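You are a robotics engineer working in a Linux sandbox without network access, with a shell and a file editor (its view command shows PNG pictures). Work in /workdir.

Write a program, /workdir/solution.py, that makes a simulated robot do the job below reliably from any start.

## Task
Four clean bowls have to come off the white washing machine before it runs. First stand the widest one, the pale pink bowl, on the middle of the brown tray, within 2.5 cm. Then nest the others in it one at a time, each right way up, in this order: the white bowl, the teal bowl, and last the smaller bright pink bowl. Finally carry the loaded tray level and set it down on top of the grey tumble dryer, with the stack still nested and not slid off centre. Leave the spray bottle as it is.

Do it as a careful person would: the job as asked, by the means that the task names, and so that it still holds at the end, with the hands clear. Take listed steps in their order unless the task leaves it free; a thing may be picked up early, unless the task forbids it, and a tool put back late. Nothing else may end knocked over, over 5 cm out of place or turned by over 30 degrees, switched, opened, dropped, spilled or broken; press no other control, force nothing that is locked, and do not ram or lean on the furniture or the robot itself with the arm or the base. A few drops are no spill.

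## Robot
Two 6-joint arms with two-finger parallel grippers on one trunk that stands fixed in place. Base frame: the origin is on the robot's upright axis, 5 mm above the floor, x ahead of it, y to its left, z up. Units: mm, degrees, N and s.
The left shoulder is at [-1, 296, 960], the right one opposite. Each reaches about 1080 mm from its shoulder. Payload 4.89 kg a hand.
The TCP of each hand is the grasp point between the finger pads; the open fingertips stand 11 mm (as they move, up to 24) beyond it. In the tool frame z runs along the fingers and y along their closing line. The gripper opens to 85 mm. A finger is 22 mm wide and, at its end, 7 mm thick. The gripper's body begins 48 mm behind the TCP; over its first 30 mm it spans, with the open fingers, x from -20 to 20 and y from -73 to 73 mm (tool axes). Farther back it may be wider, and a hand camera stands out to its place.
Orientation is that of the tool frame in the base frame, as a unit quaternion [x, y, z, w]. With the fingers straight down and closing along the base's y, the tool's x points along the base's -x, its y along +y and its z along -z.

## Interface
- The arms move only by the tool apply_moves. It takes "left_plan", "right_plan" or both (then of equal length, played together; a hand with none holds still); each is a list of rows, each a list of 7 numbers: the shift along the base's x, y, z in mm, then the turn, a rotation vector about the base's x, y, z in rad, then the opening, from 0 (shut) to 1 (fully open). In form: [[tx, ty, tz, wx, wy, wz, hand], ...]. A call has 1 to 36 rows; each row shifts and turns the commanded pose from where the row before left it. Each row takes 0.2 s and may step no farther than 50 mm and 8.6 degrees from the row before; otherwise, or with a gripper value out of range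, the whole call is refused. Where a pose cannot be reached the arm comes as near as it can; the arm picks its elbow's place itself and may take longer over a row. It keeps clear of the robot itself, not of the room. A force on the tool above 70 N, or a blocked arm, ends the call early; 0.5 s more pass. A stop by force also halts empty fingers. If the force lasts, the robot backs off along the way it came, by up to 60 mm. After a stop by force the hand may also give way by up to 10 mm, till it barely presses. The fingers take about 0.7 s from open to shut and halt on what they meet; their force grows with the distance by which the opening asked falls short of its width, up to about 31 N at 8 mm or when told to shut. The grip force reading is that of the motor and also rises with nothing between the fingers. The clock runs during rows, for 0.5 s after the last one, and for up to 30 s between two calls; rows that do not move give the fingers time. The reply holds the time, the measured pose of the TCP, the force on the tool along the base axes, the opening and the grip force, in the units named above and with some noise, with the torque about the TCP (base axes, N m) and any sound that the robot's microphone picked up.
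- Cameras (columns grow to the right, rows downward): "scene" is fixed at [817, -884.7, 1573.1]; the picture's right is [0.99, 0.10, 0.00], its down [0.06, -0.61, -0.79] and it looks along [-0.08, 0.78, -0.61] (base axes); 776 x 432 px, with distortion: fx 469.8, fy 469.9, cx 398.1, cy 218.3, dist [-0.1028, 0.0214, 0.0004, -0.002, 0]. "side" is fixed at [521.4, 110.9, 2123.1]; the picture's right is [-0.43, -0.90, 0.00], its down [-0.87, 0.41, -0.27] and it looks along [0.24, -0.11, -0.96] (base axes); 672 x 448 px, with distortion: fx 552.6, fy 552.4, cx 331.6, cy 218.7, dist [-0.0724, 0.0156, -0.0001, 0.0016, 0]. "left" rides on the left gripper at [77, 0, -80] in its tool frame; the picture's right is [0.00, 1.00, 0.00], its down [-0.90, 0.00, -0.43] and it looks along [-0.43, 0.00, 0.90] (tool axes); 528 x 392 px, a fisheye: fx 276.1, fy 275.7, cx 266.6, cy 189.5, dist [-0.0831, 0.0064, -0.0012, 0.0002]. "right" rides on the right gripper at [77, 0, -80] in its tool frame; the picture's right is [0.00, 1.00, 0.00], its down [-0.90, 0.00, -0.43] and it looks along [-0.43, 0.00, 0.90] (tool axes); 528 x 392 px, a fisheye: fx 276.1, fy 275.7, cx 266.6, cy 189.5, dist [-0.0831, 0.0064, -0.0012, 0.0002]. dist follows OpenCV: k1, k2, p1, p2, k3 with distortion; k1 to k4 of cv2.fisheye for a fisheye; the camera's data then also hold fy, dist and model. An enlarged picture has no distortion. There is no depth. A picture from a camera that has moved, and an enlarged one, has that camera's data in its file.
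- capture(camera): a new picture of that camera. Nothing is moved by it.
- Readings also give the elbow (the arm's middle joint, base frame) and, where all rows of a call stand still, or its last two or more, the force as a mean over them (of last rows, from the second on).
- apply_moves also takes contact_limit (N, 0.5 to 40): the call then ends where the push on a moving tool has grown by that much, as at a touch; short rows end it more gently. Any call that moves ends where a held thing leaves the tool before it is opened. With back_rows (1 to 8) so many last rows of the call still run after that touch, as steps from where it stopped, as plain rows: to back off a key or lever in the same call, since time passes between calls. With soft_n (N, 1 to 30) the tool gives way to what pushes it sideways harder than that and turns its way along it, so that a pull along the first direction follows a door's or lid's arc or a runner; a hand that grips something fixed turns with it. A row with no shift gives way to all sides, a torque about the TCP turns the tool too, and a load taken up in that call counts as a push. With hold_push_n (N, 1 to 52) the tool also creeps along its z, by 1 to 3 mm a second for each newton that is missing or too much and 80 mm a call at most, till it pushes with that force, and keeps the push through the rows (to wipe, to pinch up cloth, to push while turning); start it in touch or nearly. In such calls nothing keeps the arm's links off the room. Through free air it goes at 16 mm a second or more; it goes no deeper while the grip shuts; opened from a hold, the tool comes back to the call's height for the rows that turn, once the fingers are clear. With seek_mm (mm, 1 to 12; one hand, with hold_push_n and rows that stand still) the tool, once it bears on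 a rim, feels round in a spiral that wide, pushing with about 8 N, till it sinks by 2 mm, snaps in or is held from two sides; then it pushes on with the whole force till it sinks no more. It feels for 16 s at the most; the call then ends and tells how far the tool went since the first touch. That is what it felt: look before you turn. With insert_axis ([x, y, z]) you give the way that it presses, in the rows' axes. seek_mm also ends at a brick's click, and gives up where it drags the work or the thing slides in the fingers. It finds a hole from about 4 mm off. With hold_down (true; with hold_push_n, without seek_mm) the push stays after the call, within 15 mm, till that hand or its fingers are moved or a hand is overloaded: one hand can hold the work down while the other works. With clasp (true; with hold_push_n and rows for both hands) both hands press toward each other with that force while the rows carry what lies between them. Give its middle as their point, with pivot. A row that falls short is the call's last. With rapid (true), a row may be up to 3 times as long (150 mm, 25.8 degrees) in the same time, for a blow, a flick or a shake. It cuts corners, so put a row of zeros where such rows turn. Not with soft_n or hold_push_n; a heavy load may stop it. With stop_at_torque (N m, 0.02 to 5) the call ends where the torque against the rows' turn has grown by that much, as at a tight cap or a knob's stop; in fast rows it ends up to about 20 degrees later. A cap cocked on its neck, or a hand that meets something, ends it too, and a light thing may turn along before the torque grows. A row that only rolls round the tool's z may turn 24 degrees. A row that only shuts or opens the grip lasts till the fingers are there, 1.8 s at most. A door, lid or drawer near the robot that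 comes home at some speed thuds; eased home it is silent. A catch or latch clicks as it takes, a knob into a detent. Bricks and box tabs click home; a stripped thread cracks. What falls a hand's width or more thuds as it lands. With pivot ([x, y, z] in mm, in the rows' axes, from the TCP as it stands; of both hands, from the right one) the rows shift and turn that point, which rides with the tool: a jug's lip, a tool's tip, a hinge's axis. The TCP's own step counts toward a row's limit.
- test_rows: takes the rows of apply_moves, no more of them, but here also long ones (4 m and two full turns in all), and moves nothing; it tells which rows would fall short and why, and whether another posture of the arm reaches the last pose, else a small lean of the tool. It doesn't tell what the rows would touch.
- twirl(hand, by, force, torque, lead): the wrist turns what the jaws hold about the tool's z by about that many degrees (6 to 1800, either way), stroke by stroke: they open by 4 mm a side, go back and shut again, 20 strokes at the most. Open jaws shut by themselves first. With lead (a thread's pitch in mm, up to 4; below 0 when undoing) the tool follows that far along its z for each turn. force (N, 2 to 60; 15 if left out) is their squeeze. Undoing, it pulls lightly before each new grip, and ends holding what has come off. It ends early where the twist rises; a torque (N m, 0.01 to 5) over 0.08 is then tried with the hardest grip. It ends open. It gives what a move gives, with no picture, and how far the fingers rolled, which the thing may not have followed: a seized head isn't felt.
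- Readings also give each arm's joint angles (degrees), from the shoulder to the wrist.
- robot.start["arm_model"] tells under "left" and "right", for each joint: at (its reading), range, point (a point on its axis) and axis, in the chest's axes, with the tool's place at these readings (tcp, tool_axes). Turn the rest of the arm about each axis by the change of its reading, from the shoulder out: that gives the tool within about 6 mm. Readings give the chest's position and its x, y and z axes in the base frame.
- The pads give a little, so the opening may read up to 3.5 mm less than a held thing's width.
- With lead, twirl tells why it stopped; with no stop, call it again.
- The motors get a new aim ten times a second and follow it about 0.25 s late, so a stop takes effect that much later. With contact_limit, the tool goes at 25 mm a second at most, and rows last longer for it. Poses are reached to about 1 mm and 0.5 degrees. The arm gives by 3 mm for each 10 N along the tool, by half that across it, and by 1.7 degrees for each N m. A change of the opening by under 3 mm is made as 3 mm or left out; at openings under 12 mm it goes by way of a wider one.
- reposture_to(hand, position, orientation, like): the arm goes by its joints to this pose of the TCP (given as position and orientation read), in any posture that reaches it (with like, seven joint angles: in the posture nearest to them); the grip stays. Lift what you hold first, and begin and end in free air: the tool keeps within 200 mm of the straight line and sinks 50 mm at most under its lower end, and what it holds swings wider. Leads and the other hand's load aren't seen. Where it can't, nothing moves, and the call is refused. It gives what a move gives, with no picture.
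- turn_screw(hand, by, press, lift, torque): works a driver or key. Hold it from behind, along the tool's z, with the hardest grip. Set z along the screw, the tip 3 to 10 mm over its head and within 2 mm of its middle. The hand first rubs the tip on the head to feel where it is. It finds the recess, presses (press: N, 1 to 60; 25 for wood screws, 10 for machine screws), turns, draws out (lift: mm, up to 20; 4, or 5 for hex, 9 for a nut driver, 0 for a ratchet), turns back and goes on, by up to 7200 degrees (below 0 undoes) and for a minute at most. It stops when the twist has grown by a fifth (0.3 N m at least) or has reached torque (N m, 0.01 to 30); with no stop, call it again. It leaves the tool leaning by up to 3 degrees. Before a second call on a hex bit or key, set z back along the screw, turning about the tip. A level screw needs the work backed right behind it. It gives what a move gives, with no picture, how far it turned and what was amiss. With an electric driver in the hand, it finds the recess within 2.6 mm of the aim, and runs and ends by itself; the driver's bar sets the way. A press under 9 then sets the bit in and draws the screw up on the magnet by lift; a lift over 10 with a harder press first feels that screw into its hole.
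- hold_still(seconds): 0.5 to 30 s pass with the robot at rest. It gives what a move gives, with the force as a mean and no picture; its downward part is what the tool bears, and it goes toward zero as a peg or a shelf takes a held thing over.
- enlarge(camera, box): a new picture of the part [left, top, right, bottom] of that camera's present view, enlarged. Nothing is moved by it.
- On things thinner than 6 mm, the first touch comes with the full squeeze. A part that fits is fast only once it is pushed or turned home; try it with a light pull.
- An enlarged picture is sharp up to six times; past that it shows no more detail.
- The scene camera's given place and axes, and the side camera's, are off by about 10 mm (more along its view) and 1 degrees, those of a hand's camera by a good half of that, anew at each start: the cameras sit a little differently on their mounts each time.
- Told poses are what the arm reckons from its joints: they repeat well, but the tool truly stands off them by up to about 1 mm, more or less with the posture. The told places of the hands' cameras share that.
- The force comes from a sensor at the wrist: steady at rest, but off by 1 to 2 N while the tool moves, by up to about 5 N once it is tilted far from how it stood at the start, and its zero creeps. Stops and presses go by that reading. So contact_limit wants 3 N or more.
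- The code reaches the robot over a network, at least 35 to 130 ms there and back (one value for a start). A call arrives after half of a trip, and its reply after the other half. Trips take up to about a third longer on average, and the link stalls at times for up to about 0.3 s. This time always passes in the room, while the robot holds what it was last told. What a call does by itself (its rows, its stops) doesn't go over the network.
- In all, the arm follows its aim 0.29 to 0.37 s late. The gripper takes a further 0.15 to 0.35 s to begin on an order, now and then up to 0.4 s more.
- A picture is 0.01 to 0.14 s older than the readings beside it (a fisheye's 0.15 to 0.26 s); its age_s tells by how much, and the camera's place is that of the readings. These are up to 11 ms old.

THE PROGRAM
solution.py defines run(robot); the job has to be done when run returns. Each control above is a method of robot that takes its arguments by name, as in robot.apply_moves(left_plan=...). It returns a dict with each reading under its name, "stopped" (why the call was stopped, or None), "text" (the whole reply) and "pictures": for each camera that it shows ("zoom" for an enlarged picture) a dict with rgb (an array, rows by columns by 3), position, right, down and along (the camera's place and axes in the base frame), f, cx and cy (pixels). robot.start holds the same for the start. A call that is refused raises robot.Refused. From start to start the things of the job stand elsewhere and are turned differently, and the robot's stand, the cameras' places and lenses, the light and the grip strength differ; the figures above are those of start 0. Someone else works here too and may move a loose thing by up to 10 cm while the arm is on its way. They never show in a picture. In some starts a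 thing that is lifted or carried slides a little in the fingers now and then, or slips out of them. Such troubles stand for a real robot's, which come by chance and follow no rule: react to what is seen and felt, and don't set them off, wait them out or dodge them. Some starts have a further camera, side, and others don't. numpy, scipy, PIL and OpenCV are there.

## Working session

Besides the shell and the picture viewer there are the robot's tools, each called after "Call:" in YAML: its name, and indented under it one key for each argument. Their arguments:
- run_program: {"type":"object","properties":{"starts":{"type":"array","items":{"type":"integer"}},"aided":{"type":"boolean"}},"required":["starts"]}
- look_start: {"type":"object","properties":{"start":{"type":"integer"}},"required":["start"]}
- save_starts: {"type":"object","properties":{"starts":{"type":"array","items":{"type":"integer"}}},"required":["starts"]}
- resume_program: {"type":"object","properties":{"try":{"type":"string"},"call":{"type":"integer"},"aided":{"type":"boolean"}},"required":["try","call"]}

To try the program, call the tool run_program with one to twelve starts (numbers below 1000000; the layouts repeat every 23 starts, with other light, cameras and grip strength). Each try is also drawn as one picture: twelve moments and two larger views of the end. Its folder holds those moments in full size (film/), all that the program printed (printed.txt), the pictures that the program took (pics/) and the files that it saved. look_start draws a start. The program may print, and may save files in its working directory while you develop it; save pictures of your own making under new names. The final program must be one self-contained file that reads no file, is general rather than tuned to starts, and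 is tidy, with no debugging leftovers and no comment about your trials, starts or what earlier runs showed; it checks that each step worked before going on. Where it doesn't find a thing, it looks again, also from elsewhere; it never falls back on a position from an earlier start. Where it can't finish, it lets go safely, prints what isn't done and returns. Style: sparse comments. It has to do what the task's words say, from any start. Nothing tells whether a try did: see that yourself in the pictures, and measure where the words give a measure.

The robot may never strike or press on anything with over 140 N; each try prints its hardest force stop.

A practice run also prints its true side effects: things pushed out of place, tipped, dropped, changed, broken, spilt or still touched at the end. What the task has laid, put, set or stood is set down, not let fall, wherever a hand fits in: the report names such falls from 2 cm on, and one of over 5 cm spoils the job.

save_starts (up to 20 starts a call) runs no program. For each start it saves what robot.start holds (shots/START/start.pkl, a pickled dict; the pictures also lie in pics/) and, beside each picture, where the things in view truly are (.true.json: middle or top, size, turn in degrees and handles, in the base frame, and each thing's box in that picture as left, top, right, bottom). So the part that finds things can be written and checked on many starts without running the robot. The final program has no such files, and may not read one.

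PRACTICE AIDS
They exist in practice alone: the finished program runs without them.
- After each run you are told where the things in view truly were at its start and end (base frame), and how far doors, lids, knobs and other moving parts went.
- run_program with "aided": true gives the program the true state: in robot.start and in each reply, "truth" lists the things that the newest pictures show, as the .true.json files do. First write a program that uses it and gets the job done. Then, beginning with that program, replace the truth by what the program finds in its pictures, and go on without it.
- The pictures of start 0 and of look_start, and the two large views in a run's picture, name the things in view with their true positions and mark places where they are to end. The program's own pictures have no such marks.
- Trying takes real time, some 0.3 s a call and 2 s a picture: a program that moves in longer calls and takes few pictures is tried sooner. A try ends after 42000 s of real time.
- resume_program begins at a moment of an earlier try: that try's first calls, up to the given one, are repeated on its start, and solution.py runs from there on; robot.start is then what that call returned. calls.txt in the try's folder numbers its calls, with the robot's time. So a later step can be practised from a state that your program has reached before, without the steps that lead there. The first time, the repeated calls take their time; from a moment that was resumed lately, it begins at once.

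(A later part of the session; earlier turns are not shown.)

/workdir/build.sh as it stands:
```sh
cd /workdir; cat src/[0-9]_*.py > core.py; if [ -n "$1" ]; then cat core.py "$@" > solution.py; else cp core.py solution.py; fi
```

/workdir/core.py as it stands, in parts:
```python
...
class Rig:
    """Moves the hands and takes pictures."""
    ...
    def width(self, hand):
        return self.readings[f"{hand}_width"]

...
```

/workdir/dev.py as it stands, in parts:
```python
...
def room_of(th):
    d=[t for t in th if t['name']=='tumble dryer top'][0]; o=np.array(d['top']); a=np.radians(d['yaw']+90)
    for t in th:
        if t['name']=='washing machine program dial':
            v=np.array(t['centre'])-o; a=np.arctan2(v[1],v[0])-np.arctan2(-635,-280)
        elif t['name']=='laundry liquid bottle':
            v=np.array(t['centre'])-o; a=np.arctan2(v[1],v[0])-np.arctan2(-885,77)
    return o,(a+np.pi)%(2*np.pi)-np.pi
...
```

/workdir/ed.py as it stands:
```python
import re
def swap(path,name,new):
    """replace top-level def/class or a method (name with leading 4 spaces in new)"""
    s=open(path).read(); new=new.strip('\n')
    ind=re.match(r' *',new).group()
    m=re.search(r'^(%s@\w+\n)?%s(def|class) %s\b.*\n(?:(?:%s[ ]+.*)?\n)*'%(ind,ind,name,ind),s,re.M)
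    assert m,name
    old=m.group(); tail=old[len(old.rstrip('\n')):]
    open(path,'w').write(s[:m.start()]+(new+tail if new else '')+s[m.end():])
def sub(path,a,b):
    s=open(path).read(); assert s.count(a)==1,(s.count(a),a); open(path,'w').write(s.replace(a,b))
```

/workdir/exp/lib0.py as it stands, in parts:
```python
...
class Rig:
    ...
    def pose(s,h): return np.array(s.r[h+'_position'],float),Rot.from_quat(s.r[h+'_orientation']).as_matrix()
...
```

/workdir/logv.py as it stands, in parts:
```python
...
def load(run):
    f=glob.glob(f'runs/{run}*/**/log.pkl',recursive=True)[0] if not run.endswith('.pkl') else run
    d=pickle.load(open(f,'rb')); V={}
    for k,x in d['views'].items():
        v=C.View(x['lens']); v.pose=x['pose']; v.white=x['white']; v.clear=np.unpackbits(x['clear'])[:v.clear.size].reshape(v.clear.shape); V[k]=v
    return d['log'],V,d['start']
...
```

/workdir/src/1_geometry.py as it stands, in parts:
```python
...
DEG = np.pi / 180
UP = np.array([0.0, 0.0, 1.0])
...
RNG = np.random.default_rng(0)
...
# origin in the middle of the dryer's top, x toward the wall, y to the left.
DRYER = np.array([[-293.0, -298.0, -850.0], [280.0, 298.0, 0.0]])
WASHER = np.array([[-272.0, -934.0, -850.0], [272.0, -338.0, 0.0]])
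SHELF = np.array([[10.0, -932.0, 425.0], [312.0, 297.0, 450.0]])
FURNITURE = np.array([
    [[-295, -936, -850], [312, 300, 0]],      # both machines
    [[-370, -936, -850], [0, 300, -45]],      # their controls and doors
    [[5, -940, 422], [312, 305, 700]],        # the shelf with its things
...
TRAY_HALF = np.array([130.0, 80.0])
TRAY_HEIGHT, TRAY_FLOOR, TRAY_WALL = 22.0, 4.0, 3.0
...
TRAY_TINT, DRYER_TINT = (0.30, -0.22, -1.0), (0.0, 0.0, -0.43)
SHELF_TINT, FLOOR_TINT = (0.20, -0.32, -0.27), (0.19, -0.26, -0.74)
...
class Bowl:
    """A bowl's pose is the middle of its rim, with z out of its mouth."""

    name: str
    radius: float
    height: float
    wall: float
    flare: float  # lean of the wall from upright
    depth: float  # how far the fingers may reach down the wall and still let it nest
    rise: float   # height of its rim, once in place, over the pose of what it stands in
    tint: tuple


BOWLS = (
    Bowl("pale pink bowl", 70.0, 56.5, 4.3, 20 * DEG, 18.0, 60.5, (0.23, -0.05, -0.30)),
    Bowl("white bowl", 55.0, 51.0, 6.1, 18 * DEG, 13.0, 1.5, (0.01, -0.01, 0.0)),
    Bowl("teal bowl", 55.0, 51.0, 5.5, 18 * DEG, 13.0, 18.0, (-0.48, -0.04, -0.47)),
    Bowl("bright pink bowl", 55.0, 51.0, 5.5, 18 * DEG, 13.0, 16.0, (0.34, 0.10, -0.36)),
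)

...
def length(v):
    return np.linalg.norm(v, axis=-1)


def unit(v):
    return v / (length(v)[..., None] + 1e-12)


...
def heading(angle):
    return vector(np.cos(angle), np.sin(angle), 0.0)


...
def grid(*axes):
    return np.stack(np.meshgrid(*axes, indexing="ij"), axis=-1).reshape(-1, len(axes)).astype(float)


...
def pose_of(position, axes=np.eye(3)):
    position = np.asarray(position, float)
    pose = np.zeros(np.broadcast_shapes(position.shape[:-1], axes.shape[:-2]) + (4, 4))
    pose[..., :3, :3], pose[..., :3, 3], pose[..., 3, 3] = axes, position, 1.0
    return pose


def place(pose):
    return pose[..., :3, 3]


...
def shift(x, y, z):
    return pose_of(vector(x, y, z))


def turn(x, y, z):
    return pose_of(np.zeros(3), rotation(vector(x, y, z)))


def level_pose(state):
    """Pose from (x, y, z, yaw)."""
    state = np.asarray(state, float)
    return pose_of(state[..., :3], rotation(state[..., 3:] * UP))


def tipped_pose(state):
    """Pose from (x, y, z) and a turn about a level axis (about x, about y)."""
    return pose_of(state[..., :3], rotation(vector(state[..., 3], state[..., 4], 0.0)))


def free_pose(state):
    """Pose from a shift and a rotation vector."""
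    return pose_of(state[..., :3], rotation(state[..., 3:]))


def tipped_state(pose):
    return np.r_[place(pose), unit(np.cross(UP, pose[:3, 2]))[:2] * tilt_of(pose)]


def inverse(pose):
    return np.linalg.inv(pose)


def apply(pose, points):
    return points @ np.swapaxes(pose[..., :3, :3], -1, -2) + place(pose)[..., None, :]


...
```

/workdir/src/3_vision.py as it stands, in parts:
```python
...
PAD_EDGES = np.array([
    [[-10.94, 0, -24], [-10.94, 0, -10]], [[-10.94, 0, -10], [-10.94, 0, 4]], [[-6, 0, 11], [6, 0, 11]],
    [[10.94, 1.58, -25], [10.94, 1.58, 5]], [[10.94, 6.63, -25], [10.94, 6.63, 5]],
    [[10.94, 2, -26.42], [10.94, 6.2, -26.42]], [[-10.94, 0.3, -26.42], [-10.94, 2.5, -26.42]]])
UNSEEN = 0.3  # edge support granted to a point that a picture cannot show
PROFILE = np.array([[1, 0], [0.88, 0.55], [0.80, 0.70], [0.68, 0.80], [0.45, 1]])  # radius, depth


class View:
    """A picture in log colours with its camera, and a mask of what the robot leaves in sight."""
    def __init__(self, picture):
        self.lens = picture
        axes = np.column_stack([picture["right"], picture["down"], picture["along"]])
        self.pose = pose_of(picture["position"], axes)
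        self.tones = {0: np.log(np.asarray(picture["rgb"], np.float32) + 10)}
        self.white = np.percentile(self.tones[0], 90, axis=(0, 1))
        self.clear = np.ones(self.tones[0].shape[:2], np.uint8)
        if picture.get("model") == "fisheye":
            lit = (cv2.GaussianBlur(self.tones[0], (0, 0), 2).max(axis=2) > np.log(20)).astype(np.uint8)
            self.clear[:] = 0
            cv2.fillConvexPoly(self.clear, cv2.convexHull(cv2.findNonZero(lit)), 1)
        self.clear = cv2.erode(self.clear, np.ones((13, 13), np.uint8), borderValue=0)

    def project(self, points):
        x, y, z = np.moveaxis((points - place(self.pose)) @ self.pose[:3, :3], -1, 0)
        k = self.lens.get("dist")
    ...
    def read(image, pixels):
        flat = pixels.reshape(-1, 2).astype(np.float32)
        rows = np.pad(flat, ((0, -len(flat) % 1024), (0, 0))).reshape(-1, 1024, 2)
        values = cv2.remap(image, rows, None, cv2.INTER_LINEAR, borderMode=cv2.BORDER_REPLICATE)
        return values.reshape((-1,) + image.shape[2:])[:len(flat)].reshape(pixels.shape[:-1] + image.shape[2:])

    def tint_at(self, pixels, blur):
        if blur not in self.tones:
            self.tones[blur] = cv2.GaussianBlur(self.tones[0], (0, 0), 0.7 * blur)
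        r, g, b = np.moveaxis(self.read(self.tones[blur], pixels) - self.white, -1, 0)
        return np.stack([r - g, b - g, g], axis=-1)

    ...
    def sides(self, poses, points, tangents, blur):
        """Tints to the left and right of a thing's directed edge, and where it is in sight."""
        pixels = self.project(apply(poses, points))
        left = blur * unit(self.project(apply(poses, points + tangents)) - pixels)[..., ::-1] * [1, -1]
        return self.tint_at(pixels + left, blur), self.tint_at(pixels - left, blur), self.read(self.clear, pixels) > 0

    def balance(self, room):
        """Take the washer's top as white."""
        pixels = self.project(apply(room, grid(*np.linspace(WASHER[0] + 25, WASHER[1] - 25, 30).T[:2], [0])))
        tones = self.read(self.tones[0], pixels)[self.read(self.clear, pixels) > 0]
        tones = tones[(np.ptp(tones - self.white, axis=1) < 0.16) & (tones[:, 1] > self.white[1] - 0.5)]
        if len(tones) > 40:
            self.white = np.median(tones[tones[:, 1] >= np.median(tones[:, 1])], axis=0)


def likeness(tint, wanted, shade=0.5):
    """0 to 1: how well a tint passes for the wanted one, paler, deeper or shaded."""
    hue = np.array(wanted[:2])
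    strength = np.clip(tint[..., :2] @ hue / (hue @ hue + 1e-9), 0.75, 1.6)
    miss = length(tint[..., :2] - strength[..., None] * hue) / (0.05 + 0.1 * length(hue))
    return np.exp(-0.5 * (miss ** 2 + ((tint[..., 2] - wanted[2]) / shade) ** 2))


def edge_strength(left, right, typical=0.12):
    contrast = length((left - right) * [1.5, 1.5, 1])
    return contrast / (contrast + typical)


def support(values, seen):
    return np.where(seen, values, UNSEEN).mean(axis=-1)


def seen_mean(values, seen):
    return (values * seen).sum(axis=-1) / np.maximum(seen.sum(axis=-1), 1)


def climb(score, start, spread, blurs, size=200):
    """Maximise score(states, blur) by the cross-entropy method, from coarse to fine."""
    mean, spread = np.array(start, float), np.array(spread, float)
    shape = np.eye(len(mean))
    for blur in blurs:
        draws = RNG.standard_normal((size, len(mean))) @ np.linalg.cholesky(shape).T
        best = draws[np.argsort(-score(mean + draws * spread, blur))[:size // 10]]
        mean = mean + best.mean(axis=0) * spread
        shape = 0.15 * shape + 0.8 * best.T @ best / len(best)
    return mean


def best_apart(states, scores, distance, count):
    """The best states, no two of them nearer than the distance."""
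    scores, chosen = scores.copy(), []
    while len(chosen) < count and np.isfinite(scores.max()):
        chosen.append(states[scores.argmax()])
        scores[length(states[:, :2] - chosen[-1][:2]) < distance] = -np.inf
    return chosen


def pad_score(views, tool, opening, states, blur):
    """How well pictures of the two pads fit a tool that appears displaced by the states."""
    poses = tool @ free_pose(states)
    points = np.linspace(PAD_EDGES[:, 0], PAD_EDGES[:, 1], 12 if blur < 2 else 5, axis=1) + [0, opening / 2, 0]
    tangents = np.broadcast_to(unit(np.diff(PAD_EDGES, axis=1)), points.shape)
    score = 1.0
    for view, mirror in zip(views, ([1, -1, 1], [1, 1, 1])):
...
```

View /workdir/tmp/top0.png

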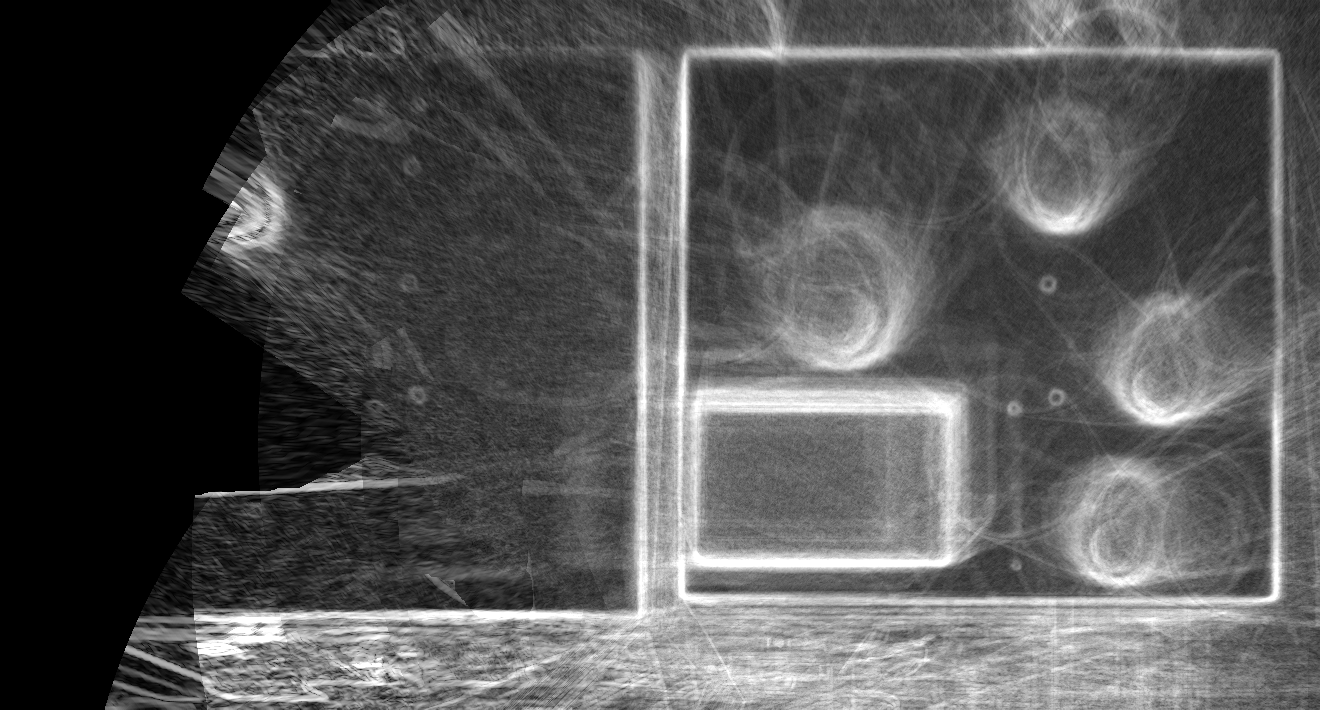

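```bash
cd /workdir && mkdir -p old && cp -r src old/src_a && cp core.py old/core_a.py && python - <<'EOF'
from ed import *
g='src/1_geometry.py'
sub(g,'DRYER = np.array([[-293.0, -298.0, -850.0], [280.0, 298.0, 0.0]])','DRYER = np.array([[-287.0, -301.0, -850.0], [280.0, 299.0, 0.0]])')
sub(g,'WASHER = np.array([[-272.0, -934.0, -850.0], [272.0, -338.0, 0.0]])','WASHER = np.array([[-271.0, -937.0, -850.0], [279.0, -342.0, 0.0]])')
sub(g,'[[-295, -936, -850], [312, 300, 0]], ','[[-292, -940, -850], [312, 300, 0]], ')
sub(g,'[[-370, -936, -850]','[[-370, -940, -850]')
swap(g,'tipped_pose','')
swap(g,'tipped_state','')
s=open('src/3_vision.py').read()
head=s[:s.index('def edge_strength')]
head=head.replace('PROFILE = np.array([[1, 0], [0.88, 0.55], [0.80, 0.70], [0.68, 0.80], [0.45, 1]])  # radius, depth\n','')
open('src/3_vision.py','w').write(head+'''def edge_strength(left, right, typical=0.12):
    contrast = length((left - right) * [1.5, 1.5, 1])
    return contrast / (contrast + typical)


def support(values, seen):
    return np.where(seen, values, UNSEEN).mean(axis=-1)


def fit(score, guess, spread, blurs, pivot=np.eye(4), size=200):
    """Maximise score(poses, blur) near the guess by the cross-entropy method, from coarse to fine.

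    The spread is a shift and a turn in degrees along the axes of the pivot, a pose in the thing's frame.
    """
    spread = np.multiply(spread, [1, 1, 1, DEG, DEG, DEG])
    basis = np.diag(spread)[spread > 0]
    mean, shape = np.zeros(len(basis)), np.eye(len(basis))
    for blur in blurs:
        draws = RNG.standard_normal((size, len(mean))) @ np.linalg.cholesky(shape).T
        poses = guess @ pivot @ free_pose((mean + draws) @ basis) @ inverse(pivot)
        best = draws[np.argsort(0.002 * length(mean + draws) ** 2 - score(poses, blur))[:size // 10]]
        mean = mean + best.mean(axis=0)
        shape = 0.15 * shape + 0.8 * best.T @ best / len(best)
    return guess @ pivot @ free_pose(mean @ basis) @ inverse(pivot)


def best_fit(score, guesses, spread, blurs, **options):
    found = np.array([fit(score, guess, spread, blurs, **options) for guess in guesses])
    return found[score(found, blurs[-1]).argmax()]


def shortlist(score, poses, blur, count, apart):
    """The poses that score best, no two of them too near each other."""
    scores = np.concatenate([score(part, blur) for part in np.array_split(poses, len(poses) // 1500 + 1)])
    chosen = []
    while len(chosen) < count and np.isfinite(scores.max()):
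        chosen.append(poses[scores.argmax()])
        scores[length(place(poses) - place(chosen[-1])) < apart] = -np.inf
    return chosen


def pad_score(views, opening, tools, blur):
    """How well a picture of each of the two finger pads fits the tool poses."""
    points = np.linspace(PAD_EDGES[:, 0], PAD_EDGES[:, 1], 12 if blur < 2 else 5, axis=1) + [0, opening / 2, 0]
    tangents = np.broadcast_to(unit(np.diff(PAD_EDGES, axis=1)), points.shape)
    score = 1.0
    for view, mirror in zip(views, ([1, -1, 1], [1, 1, 1])):
        left, right, _ = view.sides(tools, points.reshape(-1, 3) * mirror, tangents.reshape(-1, 3) * mirror, blur)
        dark = np.clip(-np.minimum(left[..., 2], right[..., 2]) / 0.3, 0, 1)
        score = score * np.sqrt((edge_strength(left, right, 0.3) * dark).mean(axis=-1))
    return score


def border(box, count=14):
    """Points and tangents anticlockwise round the top of a box."""
    (x0, y0, _), (x1, y1, z) = box
    corners = np.array([[x0, y0, z], [x1, y0, z], [x1, y1, z], [x0, y1, z], [x0, y0, z]])
    points = np.linspace(corners[:-1], corners[1:], count + 2, axis=1)[:, 1:-1]
    return points.reshape(-1, 3), np.repeat(unit(np.diff(corners, axis=0)), count, axis=0)


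def room_score(views, rooms, blur):
    """How well the colours of the furniture fit and, unless the blur is None, its edges."""
    floor = np.array([[-750, -950, -850], [-420, 300, -850]])
    parts = (WASHER, (0, 0, 0)), (DRYER, DRYER_TINT), (SHELF, SHELF_TINT), (floor, FLOOR_TINT)
    total = 0.0
    for view, (box, tint) in product(views, parts):
        spots = grid(*np.linspace(box[0] + 40, box[1] - 40, 5).T[:2], [box[1, 2]])
        found, seen = view.tint(apply(rooms, spots), 2)
        seen &= box is not SHELF or place(view.pose)[2] > SHELF[1, 2] - DRYER[0, 2]
        total = total + support(likeness(found, tint, 0.25), seen) / 4
        if blur and box[1, 2] == 0:
            top, beyond, seen = view.sides(rooms, *border(box), blur)
            total = total + support(edge_strength(top, beyond) * likeness(top, tint), seen) / 2
    return total / len(views)


def search_room(views):
    """The room frame, roughly, or None."""
    score = partial(room_score, views)
    ahead, left, yaw = grid(np.arange(350, 1300, 70), np.arange(-700, 1400, 70), np.arange(-88, 89, 8) * DEG).T
    guesses = shortlist(score, turn(0, 0, yaw) @ shift(ahead, left, -DRYER[0, 2]), None, 16, 130)
    rough = np.array([fit(score, guess, (50, 50, 0, 0, 0, 6), [8] * 5, size=100) for guess in guesses])
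    guesses = shortlist(score, rough, 8, 4, 1)
    for view in views:
        view.balance(guesses[0])
    room = best_fit(score, guesses * 2, (70, 70, 0, 0, 0, 8), [8] * 9 + [4] * 3, pivot=shift(0, -320, 0))
    return room if score(room[None], 8)[0] > 0.6 else None


def bowl_evidence(bowl, nested, view, poses, blur):
    """Support for the outline, the two edges of the rim and the colour, each with where it is in sight."""
    count = 24 if blur > 2 else 56
    blur = view.pixels_for(blur, poses)
    angles = np.linspace(0, 2 * np.pi, count, endpoint=False)
    out, along = heading(angles), heading(angles + np.pi / 2)
    eye = apply(inverse(poses), place(view.pose)[None])
    # The outline is the hull of the body's rings as they appear in the plane of the rim.
    radii, depths = bowl.rings[:1 if nested else None].T
    scale = np.abs(eye[..., 2] / (eye[..., 2] + depths + 1e-6))
    reach = ((1 - scale)[..., None] * (eye @ out.T) + (scale * radii)[..., None]).argmax(axis=1)
    outline = radii[reach, None] * out - depths[reach, None] * UP
    inside, beyond, seen = view.sides(poses, outline, np.sign(eye[..., 2:]) * along, blur)
    evidence = [(view.sharpness(inside, beyond) * (0.6 + 0.4 * likeness(inside, bowl.tint, 1.0)), seen)]
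    for ring in (bowl.radius * out - 0.9 * UP, (bowl.radius - 1.9) * out + 0.9 * UP):
        inside, beyond, seen = view.sides(poses, ring, along, blur)
        evidence.append((view.sharpness(inside, beyond), seen))
    mouth, seen = view.tint(apply(poses, bowl.radius * out * np.resize([0.88, 0.6, 0.88, 0.3], count)[:, None]))
    return evidence + [(likeness(mouth, bowl.tint), seen)]


def tray_evidence(view, poses, blur):
    """Support for the outline, the top of the wall and the colour, each with where it is in sight."""
    points, tangents = border(np.array([[*-TRAY_HALF, 0], [*TRAY_HALF, TRAY_HEIGHT - 0.8]]), 7 if blur > 4 else 12)
    blur = view.pixels_for(blur, poses)
    out = np.cross(tangents, UP)
    foot = (points - 2.2 * out) * [1, 1, 0.1]
    sight = apply(inverse(poses), place(view.pose)[None]) - points
    wall_shows = (sight * out).sum(-1) > 0.1 * sight[..., 2]
    inside, beyond, seen = view.sides(poses, np.where(wall_shows[..., None], foot, points), tangents, blur)
    browner = np.maximum((inside - beyond) @ [1.0, -1.0, -0.5], 0)
    evidence = [(browner / (browner + 0.2), seen)] * 3
    inside, beyond, seen = view.sides(poses, points, tangents, blur)
    evidence.append((view.sharpness(inside, beyond), seen))
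    floor, seen = view.tint(apply(poses, points * [0.88, 0.82, 0.7]))
    return evidence + [(likeness(floor, TRAY_TINT), seen)]


def mean_support(evidence, views, poses, blur):
    return np.mean([support(*part) for view in views for part in evidence(view, poses, blur)], axis=0)


def appraise(evidence, views, pose):
    """Edge support and colour match of what is in sight, and how many whole views that amounts to."""
    values, seen = np.concatenate([evidence(view, pose[None], 0.8) for view in views], axis=-1).swapaxes(0, 1)
    means = (values * seen).sum(axis=(1, 2)) / np.maximum(seen.sum(axis=(1, 2)), 1)
    return means[:-1].mean(), means[-1], seen[0].mean() * len(views)


def bare_dryer(views, room):
    """Cells of the dryer's top, and which of them some picture shows to be bare."""
    cells = grid(*[np.arange(low + 45, high - 35, 20) for low, high in DRYER.T[:2]], [0])
    bare = np.zeros(len(cells), bool)
    for view in views:
        tint, seen = view.tint(apply(room, cells)[:, None] + grid(*[np.linspace(-16, 16, 5)] * 2, [0]))
        grey = (likeness(tint, DRYER_TINT, 0.35) > 0.4) & seen
        bare |= grey.all(axis=1) & (np.ptp(tint[..., 2], axis=1) < 0.17)
    return cells, bare


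''')
f='src/3_vision.py'
sub(f,'''    def balance(self, room):''','''    def pixels_for(self, size, poses):
        pixels = size * self.lens["f"] / np.median(length(place(poses) - place(self.pose)))
        return np.clip(2 ** (np.round(2 * np.log2(pixels)) / 2), 1, 16)

    def sharpness(self, left, right):
        contrast = np.maximum(length((left - right) * TUNE[:3]) - TUNE[3] * self.grain, 0)
        return contrast / (contrast + TUNE[4])

    def balance(self, room):''')
sub(f,'''borderValue=0)
''','''borderValue=0)
        spots = np.argwhere(self.clear)[::97, ::-1].astype(float)
        self.grain = np.percentile(length(self.tint_at(spots - 0.7, 1) - self.tint_at(spots + 0.7, 1)), 35)
''')
sub(f,'UNSEEN = 0.3','TUNE = np.array([1.0, 1.0, 1.0, 1.0, 0.06])\nUNSEEN = 0.3')
sub(g,'''    tint: tuple
''','''    tint: tuple

    @property
    def rings(self):
        """Radius and depth below the rim of circles on the outside, from the lip to the foot."""
        shape = np.array([[1, 0.017], [0.895, 0.49], [0.85, 0.59], [0.765, 0.71], [0.64, 0.82], [0.45, 1]])
        shape[1:, 0] -= self.flare - 18 * DEG
        return shape * [self.radius, self.height]
''')
EOF
grep -n "^$" src/1_geometry.py | awk -F: '{if($1==p+1)c++; else c=0; if(c>=2)print "triple blank",$1; p=$1}'
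sh build.sh; cat > tmp/d1.py <<'EOF'
# single-view discrimination: true vs best false
import sys,numpy as np,cv2,time,pickle,os
sys.path[:0]=['.','tmp']
import core as C, dev
from functools import partial
np.set_printoptions(precision=2,suppress=True,linewidth=170)
def views():
    from c6 import S
    out=[]
    for v in S:
        if not v.tag.startswith('zoom'):
            st,th=dev.load(int(v.run)); out.append((v,th,v.run+v.hand+v.tag))
    out=out[::2]
    M=pickle.load(open('tmp/coarse.pkl','rb')) if os.path.exists('tmp/coarse.pkl') else {}
    for s in range(32):
        st,th=dev.load(s)
        class R: start=st
        rig=C.Rig(R)
        for h in C.HANDS:
            tool=rig.aim[h]; v=C.View(st['pictures'][h])
            if (s,h) not in M:
                sc=partial(C.pad_score,[v,v],rig.width(h)); G=C.pose_of(C.grid(np.arange(-15,16),np.arange(-15,16),np.arange(-30,31,2))@v.pose[:3,:3].T)@tool
                M[s,h]=C.best_fit(sc,C.shortlist(sc,G,2,5,1),(1,1,1,0,0,0),[2,2,1,1,1,1]); print(s,h,(M[s,h]-tool)[:3,3]@v.pose[:3,:3],sc(M[s,h][None],1))
            rig.mounts[h]=C.inverse(v.pose)@tool@C.inverse(M[s,h])@v.pose
            out.append((rig.view(h,st['pictures'][h]),th,f'{s}{h}'))
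    pickle.dump(M,open('tmp/coarse.pkl','wb'))
    return out
if __name__=='__main__':
  D=[]
  for v,th,name in views():
    o,a=dev.room_of(th); room=C.level_pose([*o,a]); v.balance(room)
    b=C.BOWLS[1]; t=[x for x in th if x['name']=='rinse bowl'][0]; T=C.shift(*t['centre'][:2],o[2]+b.height)
    ev=partial(C.bowl_evidence,b,False); sc=partial(C.mean_support,ev,[v])
    G=room@C.pose_of(C.grid(*[np.arange(lo+20,hi-20,6) for lo,hi in C.WASHER.T[:2]],[b.height]))
    t0=time.time()
    F=[C.fit(sc,g,(4,4,2,0,0,0),(2,2,1.4,1,.8,.8),size=80) for g in C.shortlist(sc,G,3,8,12)]
    P=C.best_fit(sc,[T]*2,(3,3,2,0,0,0),(1.4,1,1,.8,.8),size=80)
    D.append((name,dict(lens=v.lens,pose=v.pose,white=v.white,clear=np.packbits(v.clear)),T,P,F))
    q=C.appraise(ev,[v],P); bad=[C.appraise(ev,[v],f) for f in F if C.length((f-T)[:3,3])>20]; bad=[x for x in bad if x[2]>0.6 and x[1]>0.5]
    print(name,(P-T)[:3,3],np.array(q),'hit',[i for i,f in enumerate(F) if C.length((f-P)[:3,3])<5][:1],'false',np.array(max(bad,default=0)),'%.1f'%(time.time()-t0),int(C.length((v.pose-T)[:3,3])))
  pickle.dump(D,open('tmp/d1.pkl','wb'))
EOF
python tmp/d1.py > tmp/d1.txt; grep -c . tmp/d1.txt; grep -v hit tmp/d1.txt | awk '{print $NF}' | sort | sed -n '1,3p;$p'; grep hit tmp/d1.txt | grep -v " 0.  *\] hit" | cut -c1-130
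```

```text
160
[0.6]
[0.6]
[0.6]
[0.7]
0leftstart [-0.1  2.9 -0.5] [0.5 0.  0.1] hit [] false [0.4 0.9 1. ] 0.4 830
0leftpale pink bowl [ 2.3  0.1 -0.8] [0.6 0.5 1. ] hit [0] false [0.3 0.8 1. ] 0.4 387
0leftpale pink bowl [ 1.1 -0.7 -1.8] [0.5 0.9 1. ] hit [0] false [0.5 0.5 1. ] 0.4 585
0leftwhite bowl [-1.7  1.  -0.4] [0.6 0.9 1. ] hit [0] false [0.4 0.8 1. ] 0.4 365
0leftteal bowl [-2.8  0.8 -0.6] [0.6 0.9 0.8] hit [1] false 0 0.4 434
0leftteal bowl [-2.5  1.5 -2. ] [0.6 0.9 1. ] hit [] false 0 0.4 626
0leftbright pink bowl [-3.1  1.  -0.6] [0.7 0.9 1. ] hit [1] false [0.4 1.  1. ] 0.4 415
0lefttray [-2.5  1.9 -0.6] [0.5 0.5 0.8] hit [] false [0.4 1.  1. ] 0.4 484
0lefttray [-2.1  1.2 -1.4] [0.6 0.9 0.7] hit [1] false [0.4 0.9 1. ] 0.3 701
0rightpale pink bowl [ 1.8  0.8 -1.1] [0.6 0.9 0.8] hit [0] false [0.4 0.7 1. ] 0.4 262
0rightwhite bowl [ 2.8  0.3 -0.2] [0.7 0.9 1. ] hit [0] false [0.5 1.  1. ] 0.4 222
0rightwhite bowl [ 3.8  4.5 -0.7] [0.6 0.8 1. ] hit [0] false [0.4 0.9 1. ] 0.4 411
0rightteal bowl [-1.1 -1.1 -0.7] [0.5 0.8 1. ] hit [1] false 0 0.3 596
0rightbright pink bowl [ 0.5 -1.7  0.3] [0.6 0.8 1. ] hit [0] false [0.4 1.  1. ] 0.3 429
0rightbright pink bowl [4.4 1.8 0. ] [0.6 0.9 1. ] hit [1] false [0.5 0.9 1. ] 0.3 572
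0righttray [-2.3 -0.1 -1.9] [0.7 0.8 1. ] hit [] false [0.6 0.8 1. ] 0.4 629
2leftstart [-2.3 -3.7 -0.2] [0.2 0.  0.1] hit [] false [0.6 0.6 1. ] 0.3 864
2leftpale pink bowl [ 1.8 -0.2  0.4] [0.7 0.8 1. ] hit [0] false [0.4 0.9 0.6] 0.4 297
2leftpale pink bowl [-0.3 -0.4  0.8] [0.7 0.9 1. ] hit [0] false [0.4 0.6 0.7] 0.4 407
2leftwhite bowl [ 0.1 -1.3  0.7] [0.6 0.9 1. ] hit [1] false [0.4 0.9 1. ] 0.4 306
2leftteal bowl [-0.5  0.1  0.8] [0.6 0.9 0.8] hit [0] false [0.3 1.  1. ] 0.4 420
2leftteal bowl [0.3 0.1 0.2] [0.6 1.  1. ] hit [0] false [0.4 0.5 1. ] 0.4 460
2leftbright pink bowl [-2.2  0.6  1.3] [0.7 0.9 1. ] hit [0] false [0.3 1.  1. ] 0.4 407
2lefttray [-0.2 -0.4 -0. ] [0.4 1.  0.3] hit [] false [0.4 0.6 0.8] 0.4 459
2lefttray [ 2.2 -0.7  1.7] [0.5 1.  0.6] hit [] false [0.5 0.9 0.9] 0.4 676
2rightpale pink bowl [ 2.1 -0.2 -1.6] [0.6 0.9 1. ] hit [0] false [0.5 0.7 1. ] 0.4 458
2rightwhite bowl [ 0.6 -0.2 -1. ] [0.5 0.9 1. ] hit [0] false [0.3 1.  1. ] 0.4 211
2rightwhite bowl [ 3.8  3.9 -1.6] [0.7 0.9 1. ] hit [0] false [0.6 0.8 1. ] 0.4 405
2rightteal bowl [-0.1 -1.7 -0.9] [0.5 0.9 1. ] hit [] false [0.7 0.7 1. ] 0.4 576
2rightbright pink bowl [-0.4 -1.   0.1] [0.5 0.9 1. ] hit [2] false [0.5 0.5 1. ] 0.4 406
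2rightbright pink bowl [ 2.9  0.3 -0.3] [0.7 0.9 1. ] hit [0] false [0.6 0.5 1. ] 0.3 559
2righttray [-2.   0.4 -1.4] [0.7 0.7 1. ] hit [4] false [0.7 0.7 1. ] 0.3 587
0left [ 0.4  1.3 -1. ] [0.4 0.  0.4] hit [] false [0.4 0.8 1. ] 0.3 830
0right [ 1.9 -1.3 -0.2] [0.5 0.8 1. ] hit [0] false [0.6 0.6 0.7] 0.4 653
1left [-0. -0.  0.] [0. 0. 0.] hit [] false [0.5 0.6 1. ] 0.3 764
1right [-1.6 -4.5  3. ] [0.4 0.8 1. ] hit [2] false [0.5 0.6 1. ] 0.3 720
2left [-0. -0. -0.] [0. 0. 0.] hit [] false [0.5 0.6 1. ] 0.4 865
2right [ 1.4 -3.8  2.7] [0.4 0.8 1. ] hit [] false [0.4 0.7 1. ] 0.4 659
3left [-0.  0. -0.] [0. 0. 0.] hit [] false [0.5 0.5 1. ] 0.3 802
3right [ 3.  -4.   0.5] [0.4 0.9 1. ] hit [] false [0.5 0.9 0.8] 0.3 750
4left [ 4.8  7.7 -0.3] [0.8 0.  0.1] hit [] false [0.5 0.8 1. ] 0.3 716
4right [-8.2 -2.  -2.8] [0.4 0.7 1. ] hit [] false [0.5 0.6 1. ] 0.3 614
5left [-0.   7.6 -7.3] [0.7 0.9 0.7] hit [] false [0.7 0.9 0.7] 0.4 1016
5right [-3.6 -1.  -2.6] [0.6 0.9 0.5] hit [] false [0.5 0.9 1. ] 0.4 526
6left [ 1.2 -3.8  4.2] [0.5 0.8 1. ] hit [] false [0.4 0.6 1. ] 0.4 633
6right [ 0.2  6.3 -1.7] [0.6 0.8 1. ] hit [0] false [0.5 0.7 1. ] 0.4 466
7left [ 5.5 -3.6  6.8] [0.5 0.6 1. ] hit [] false [0.5 0.6 1. ] 0.4 843
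7right [2.4 2.9 3. ] [0.4 0.8 1. ] hit [] false [0.5 0.5 1. ] 0.3 672
8left [-0.1 -0.  -0. ] [0. 0. 0.] hit [] false [0.5 0.5 1. ] 0.3 706
8right [ 4.9 -5.9 -1. ] [0.4 0.7 1. ] hit [3] false [0.4 0.9 0.9] 0.4 569
9left [0. 0. 0.] [0. 0. 0.] hit [] false [0.5 0.8 0.8] 0.3 799
9right [ 3.8 -6.1  5.6] [0.4 0.7 1. ] hit [] false [0.4 0.6 1. ] 0.3 684
10left [ 2.2  6.8 -0.1] [0.7 0.  0.2] hit [] false [0.5 0.7 1. ] 0.3 787
10right [-0.8 -0.3 -0.1] [0.6 0.4 0.3] hit [] false [0.6 0.6 1. ] 0.3 589
11left [ 0.4 -0.3  0.3] [0.2 0.  0.2] hit [] false [0.5 0.9 1. ] 0.3 718
11right [-7.1 -0.9 -2.5] [0.4 0.8 1. ] hit [4] false [0.5 0.9 1. ] 0.3 619
12left [ 0.  0. -0.] [0. 0. 0.] hit [] false [0.5 0.5 1. ] 0.3 785
12right [-0.1 -0.5 -0.5] [0.6 0.9 1. ] hit [0] false [0.6 0.9 0.8] 0.3 614
13left [ 0.  0. -0.] [0. 0. 0.] hit [] false [0.5 0.8 0.7] 0.3 922
13right [ 0.4  1.3 -2.1] [0.5 0.8 1. ] hit [] false [0.5 0.8 1. ] 0.4 686
14left [ 0. -0. -0.] [0. 0. 0.] hit [] false [0.5 0.7 1. ] 0.3 836
14right [-4.2  0.8 -0.5] [0.4 0.8 1. ] hit [2] false [0.5 0.5 0.8] 0.3 684
15left [-0. -0. -0.] [0. 0. 0.] hit [] false [0.4 0.9 1. ] 0.4 1097
15right [-0.7 -1.  -1.2] [0.6 0.4 0.4] hit [] false [0.4 0.7 1. ] 0.4 504
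16left [3.6 0.7 1.4] [0.3 0.6 0.7] hit [] false [0.5 1.  1. ] 0.3 751
16right [-1.4  2.6  1.7] [0.5 0.6 1. ] hit [5] false [0.4 0.8 1. ] 0.4 633
17left [-2.2 -3.  -0.8] [0.7 0.4 0.4] hit [] false [0.5 0.9 1. ] 0.3 828
17right [ 3.9 -3.9  0.9] [0.5 0.9 1. ] hit [0] false [0.4 0.7 1. ] 0.3 635
18left [3.7 5.1 1.4] [0.6 0.5 0.3] hit [] false [0.5 0.6 1. ] 0.3 804
18right [-0.4 -5.9  0.2] [0.5 0.7 1. ] hit [] false [0.4 0.7 1. ] 0.4 741
19left [ 2.   0.8 -0.4] [0.5 0.8 1. ] hit [2] false [0.6 0.7 1. ] 0.3 655
19right [ 1.  -4.6 -1.7] [0.3 0.6 1. ] hit [] false [0.5 0.8 1. ] 0.3 753
20left [-0.  0.  0.] [0. 0. 0.] hit [] false [0.5 0.5 1. ] 0.3 734
20right [-5.5 -1.1 -2.2] [0.5 0.8 0.9] hit [] false [0.5 0.5 1. ] 0.3 574
21left [4.2 5.2 1.2] [0.7 0.  0.2] hit [] false [0.5 0.5 1. ] 0.3 772
21right [-2.1  1.1  3.7] [0.5 0.6 1. ] hit [] false [0.5 0.9 0.7] 0.3 672
22left [ 2.1  8.5 -0.9] [0.6 0.  0.1] hit [] false [0.5 0.6 1. ] 0.4 767
22right [-3.4 -5.8 -1.5] [0.3 0.9 1. ] hit [] false [0.3 0.9 1. ] 0.3 687
23left [-0.5  0.4 -1.3] [0.4 0.1 0.6] hit [] false [0.5 0.7 1. ] 0.3 910
23right [-1.2  1.9 -0.7] [0.2 0.  1. ] hit [] false [0.5 0.7 1. ] 0.3 725
24left [3.9 7.  0.1] [0.5 0.8 0.9] hit [] false [0.5 0.9 1. ] 0.4 894
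24right [-2.  -1.   1.8] [0.5 0.7 1. ] hit [] false [0.6 0.5 1. ] 0.4 617
25left [-0.  0. -0.] [0. 0. 0.] hit [] false [0.6 0.6 1. ] 0.3 850
25right [-2.   0.4 -3.6] [0.5 0.9 1. ] hit [3] false [0.5 0.9 1. ] 0.4 682
26left [-2.8  3.5 -4.1] [0.5 0.5 0.5] hit [] false [0.5 0.6 1. ] 0.3 823
26right [ 1.9 -5.8  3.3] [0.4 0.8 1. ] hit [] false [0.5 0.7 1. ] 0.3 739
27left [-4.8 -1.4  0.1] [0.4 0.8 0.9] hit [5] false [0.5 0.7 1. ] 0.4 763
27right [-2.3 -2.1 -1.2] [0.4 0.6 1. ] hit [] false [0.4 0.7 1. ] 0.3 696
28left [ 0.5 -2.2  0.6] [0.6 0.8 0.8] hit [0] false 0 0.3 999
28right [ 4.8 -1.5  1. ] [0.6 0.5 1. ] hit [1] false [0.4 0.6 1. ] 0.4 567
29left [-2.3 -2.2  2.6] [0.6 0.9 1. ] hit [0] false [0.5 0.7 1. ] 0.4 609
29right [-1.6 -1.7 -2.6] [0.6 0.9 1. ] hit [0] false [0.5 0.5 1. ] 0.3 488
30left [-1.  -1.   0.2] [0.6 0.  0.3] hit [] false [0.5 0.7 1. ] 0.4 730
30right [-1.4 -1.5 -2.3] [0.5 0.5 1. ] hit [7] false [0.5 0.6 0.7] 0.4 700
31left [3.4 0.1 2.6] [0.3 0.  0.3] hit [] false [0.5 0.9 1. ] 0.4 702
31right [-1.1  8.7  2.4] [0.3 0.  1. ] hit [] false [0.5 0.9 1. ] 0.4 702
```

```bash
cd /workdir && python - <<'EOF'
from ed import *
f='src/3_vision.py'
swap(f,'sharpness','''
    def edge(self, poses, points, tangents, blur):
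        """How clearly an edge runs this way through the points, the tint to its left, and where it is in sight."""
        pixels = self.project(apply(poses, points))
        along = blur * unit(self.project(apply(poses, points + tangents)) - pixels)
        left = along[..., ::-1] * [1, -1]
        a, b, c, d = (self.tint_at(pixels + i * left + k * TUNE[0] * along, blur) for i, k in product((1, -1), (1, -1)))
        contrast = np.maximum(length(a + b - c - d) - TUNE[1] * length(a - b + c - d) - TUNE[2], 0)
        return contrast / (contrast + TUNE[3]), (a + b) / 2, self.read(self.clear, pixels) > 0
''')
sub(f,'''        spots = np.argwhere(self.clear)[::97, ::-1].astype(float)
        self.grain = np.percentile(length(self.tint_at(spots - 0.7, 1) - self.tint_at(spots + 0.7, 1)), 35)
''','')
sub(f,'[1.0, 1.0, 1.0, 1.0, 0.06]','[1.0, 2.0, 0.0, 0.1]')
sub(f,'''    inside, beyond, seen = view.sides(poses, outline, np.sign(eye[..., 2:]) * along, blur)
    evidence = [(view.sharpness(inside, beyond) * (0.6''','''    strength, inside, seen = view.edge(poses, outline, np.sign(eye[..., 2:]) * along, blur)
    evidence = [(strength * (0.6''')
sub(f,'''        inside, beyond, seen = view.sides(poses, ring, along, blur)
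        evidence.append((view.sharpness(inside, beyond), seen))''','''        evidence.append(view.edge(poses, ring, along, blur)[::2])''')
sub(f,'''    inside, beyond, seen = view.sides(poses, points, tangents, blur)
    evidence.append((view.sharpness(inside, beyond), seen))''','''    evidence.append(view.edge(poses, points, tangents, blur)[::2])''')
EOF
sh build.sh; cat > tmp/d2.py <<'EOF'
import sys,numpy as np,cv2,time,pickle,os
sys.path[:0]=['.','tmp']
import core as C, dev, d1
from functools import partial
V=[]
b=C.BOWLS[1]
for v,th,name in d1.views():
    o,a=dev.room_of(th); room=C.level_pose([*o,a]); v.balance(room)
    t=[x for x in th if x['name']=='rinse bowl'][0]; T=C.shift(*t['centre'][:2],o[2]+b.height)
    q=C.appraise(partial(C.bowl_evidence,b,False),[v],T)
    if q[2]>0.8 and q[1]>0.3 and C.length((v.pose-T)[:3,3])<700: V.append((v,room,T))
np.set_printoptions(precision=2,suppress=True,linewidth=170)
print(len(V))
for tune in eval(sys.argv[1]):
    C.TUNE[:]=tune; rank=[]; Q=[]; t0=time.time()
    for v,room,T in V:
        ev=partial(C.bowl_evidence,b,False); sc=partial(C.mean_support,ev,[v])
        G=room@C.pose_of(C.grid(*[np.arange(lo+20,hi-20,6) for lo,hi in C.WASHER.T[:2]],[b.height]))
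        F=np.array([C.fit(sc,g,(4,4,1,0,0,0),(2,1.4,1,.8),size=50) for g in C.shortlist(sc,G,2.5,12,15)])
        s=sc(F,.8); k=np.argsort(-s); ok=C.length((F[k]-T)[:,:3,3])<12
        rank.append(ok.argmax() if ok.any() else 99)
        if ok.any(): Q.append((s[k][ok][0],s[k][C.length((F[k]-T)[:,:3,3])>40].max(initial=0),C.length((F[k][ok][0]-T)[:3,3])))
    rank=np.array(rank); print(tune,[(rank<k).mean().round(2) for k in (1,3,12)],np.mean(Q,0),np.std(Q,0),int(time.time()-t0))
EOF
python tmp/d2.py "[(1,0,0,.15),(1,1,0,.1),(1,2,0,.1),(1,2,0,.04),(1,3,0,.04)]" > tmp/a.txt & python tmp/d2.py "[(2,1,0,.04),(2,2,0,.04),(1.5,2,0,.02),(1.5,2,0.02,.02),(1.5,3,0,.02)]"; wait; cat tmp/a.txt
```

```text
49
(2, 1, 0, 0.04) [np.float64(0.78), np.float64(0.9), np.float64(0.92)] [0.69 0.58 5.34] [0.06 0.04 3.16] 16
(2, 2, 0, 0.04) [np.float64(0.57), np.float64(0.92), np.float64(0.94)] [0.6  0.54 5.44] [0.07 0.06 3.21] 16
(1.5, 2, 0, 0.02) [np.float64(0.73), np.float64(0.94), np.float64(0.94)] [0.69 0.59 5.5 ] [0.07 0.05 3.11] 15
(1.5, 2, 0.02, 0.02) [np.float64(0.67), np.float64(0.86), np.float64(0.9)] [0.66 0.58 5.43] [0.08 0.06 3.13] 15
(1.5, 3, 0, 0.02) [np.float64(0.61), np.float64(0.9), np.float64(0.92)] [0.63 0.56 5.39] [0.07 0.07 3.36] 15
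49
(1, 0, 0, 0.15) [np.float64(0.59), np.float64(0.73), np.float64(0.9)] [0.62 0.56 5.28] [0.06 0.05 3.39] 15
(1, 1, 0, 0.1) [np.float64(0.69), np.float64(0.86), np.float64(0.94)] [0.63 0.55 5.57] [0.07 0.04 3.31] 15
(1, 2, 0, 0.1) [np.float64(0.57), np.float64(0.9), np.float64(0.94)] [0.58 0.52 5.28] [0.07 0.05 3.05] 15
(1, 2, 0, 0.04) [np.float64(0.8), np.float64(0.92), np.float64(0.92)] [0.68 0.58 5.28] [0.06 0.04 3.14] 15
(1, 3, 0, 0.04) [np.float64(0.69), np.float64(0.94), np.float64(0.94)] [0.63 0.56 5.34] [0.07 0.05 3.21] 15
```

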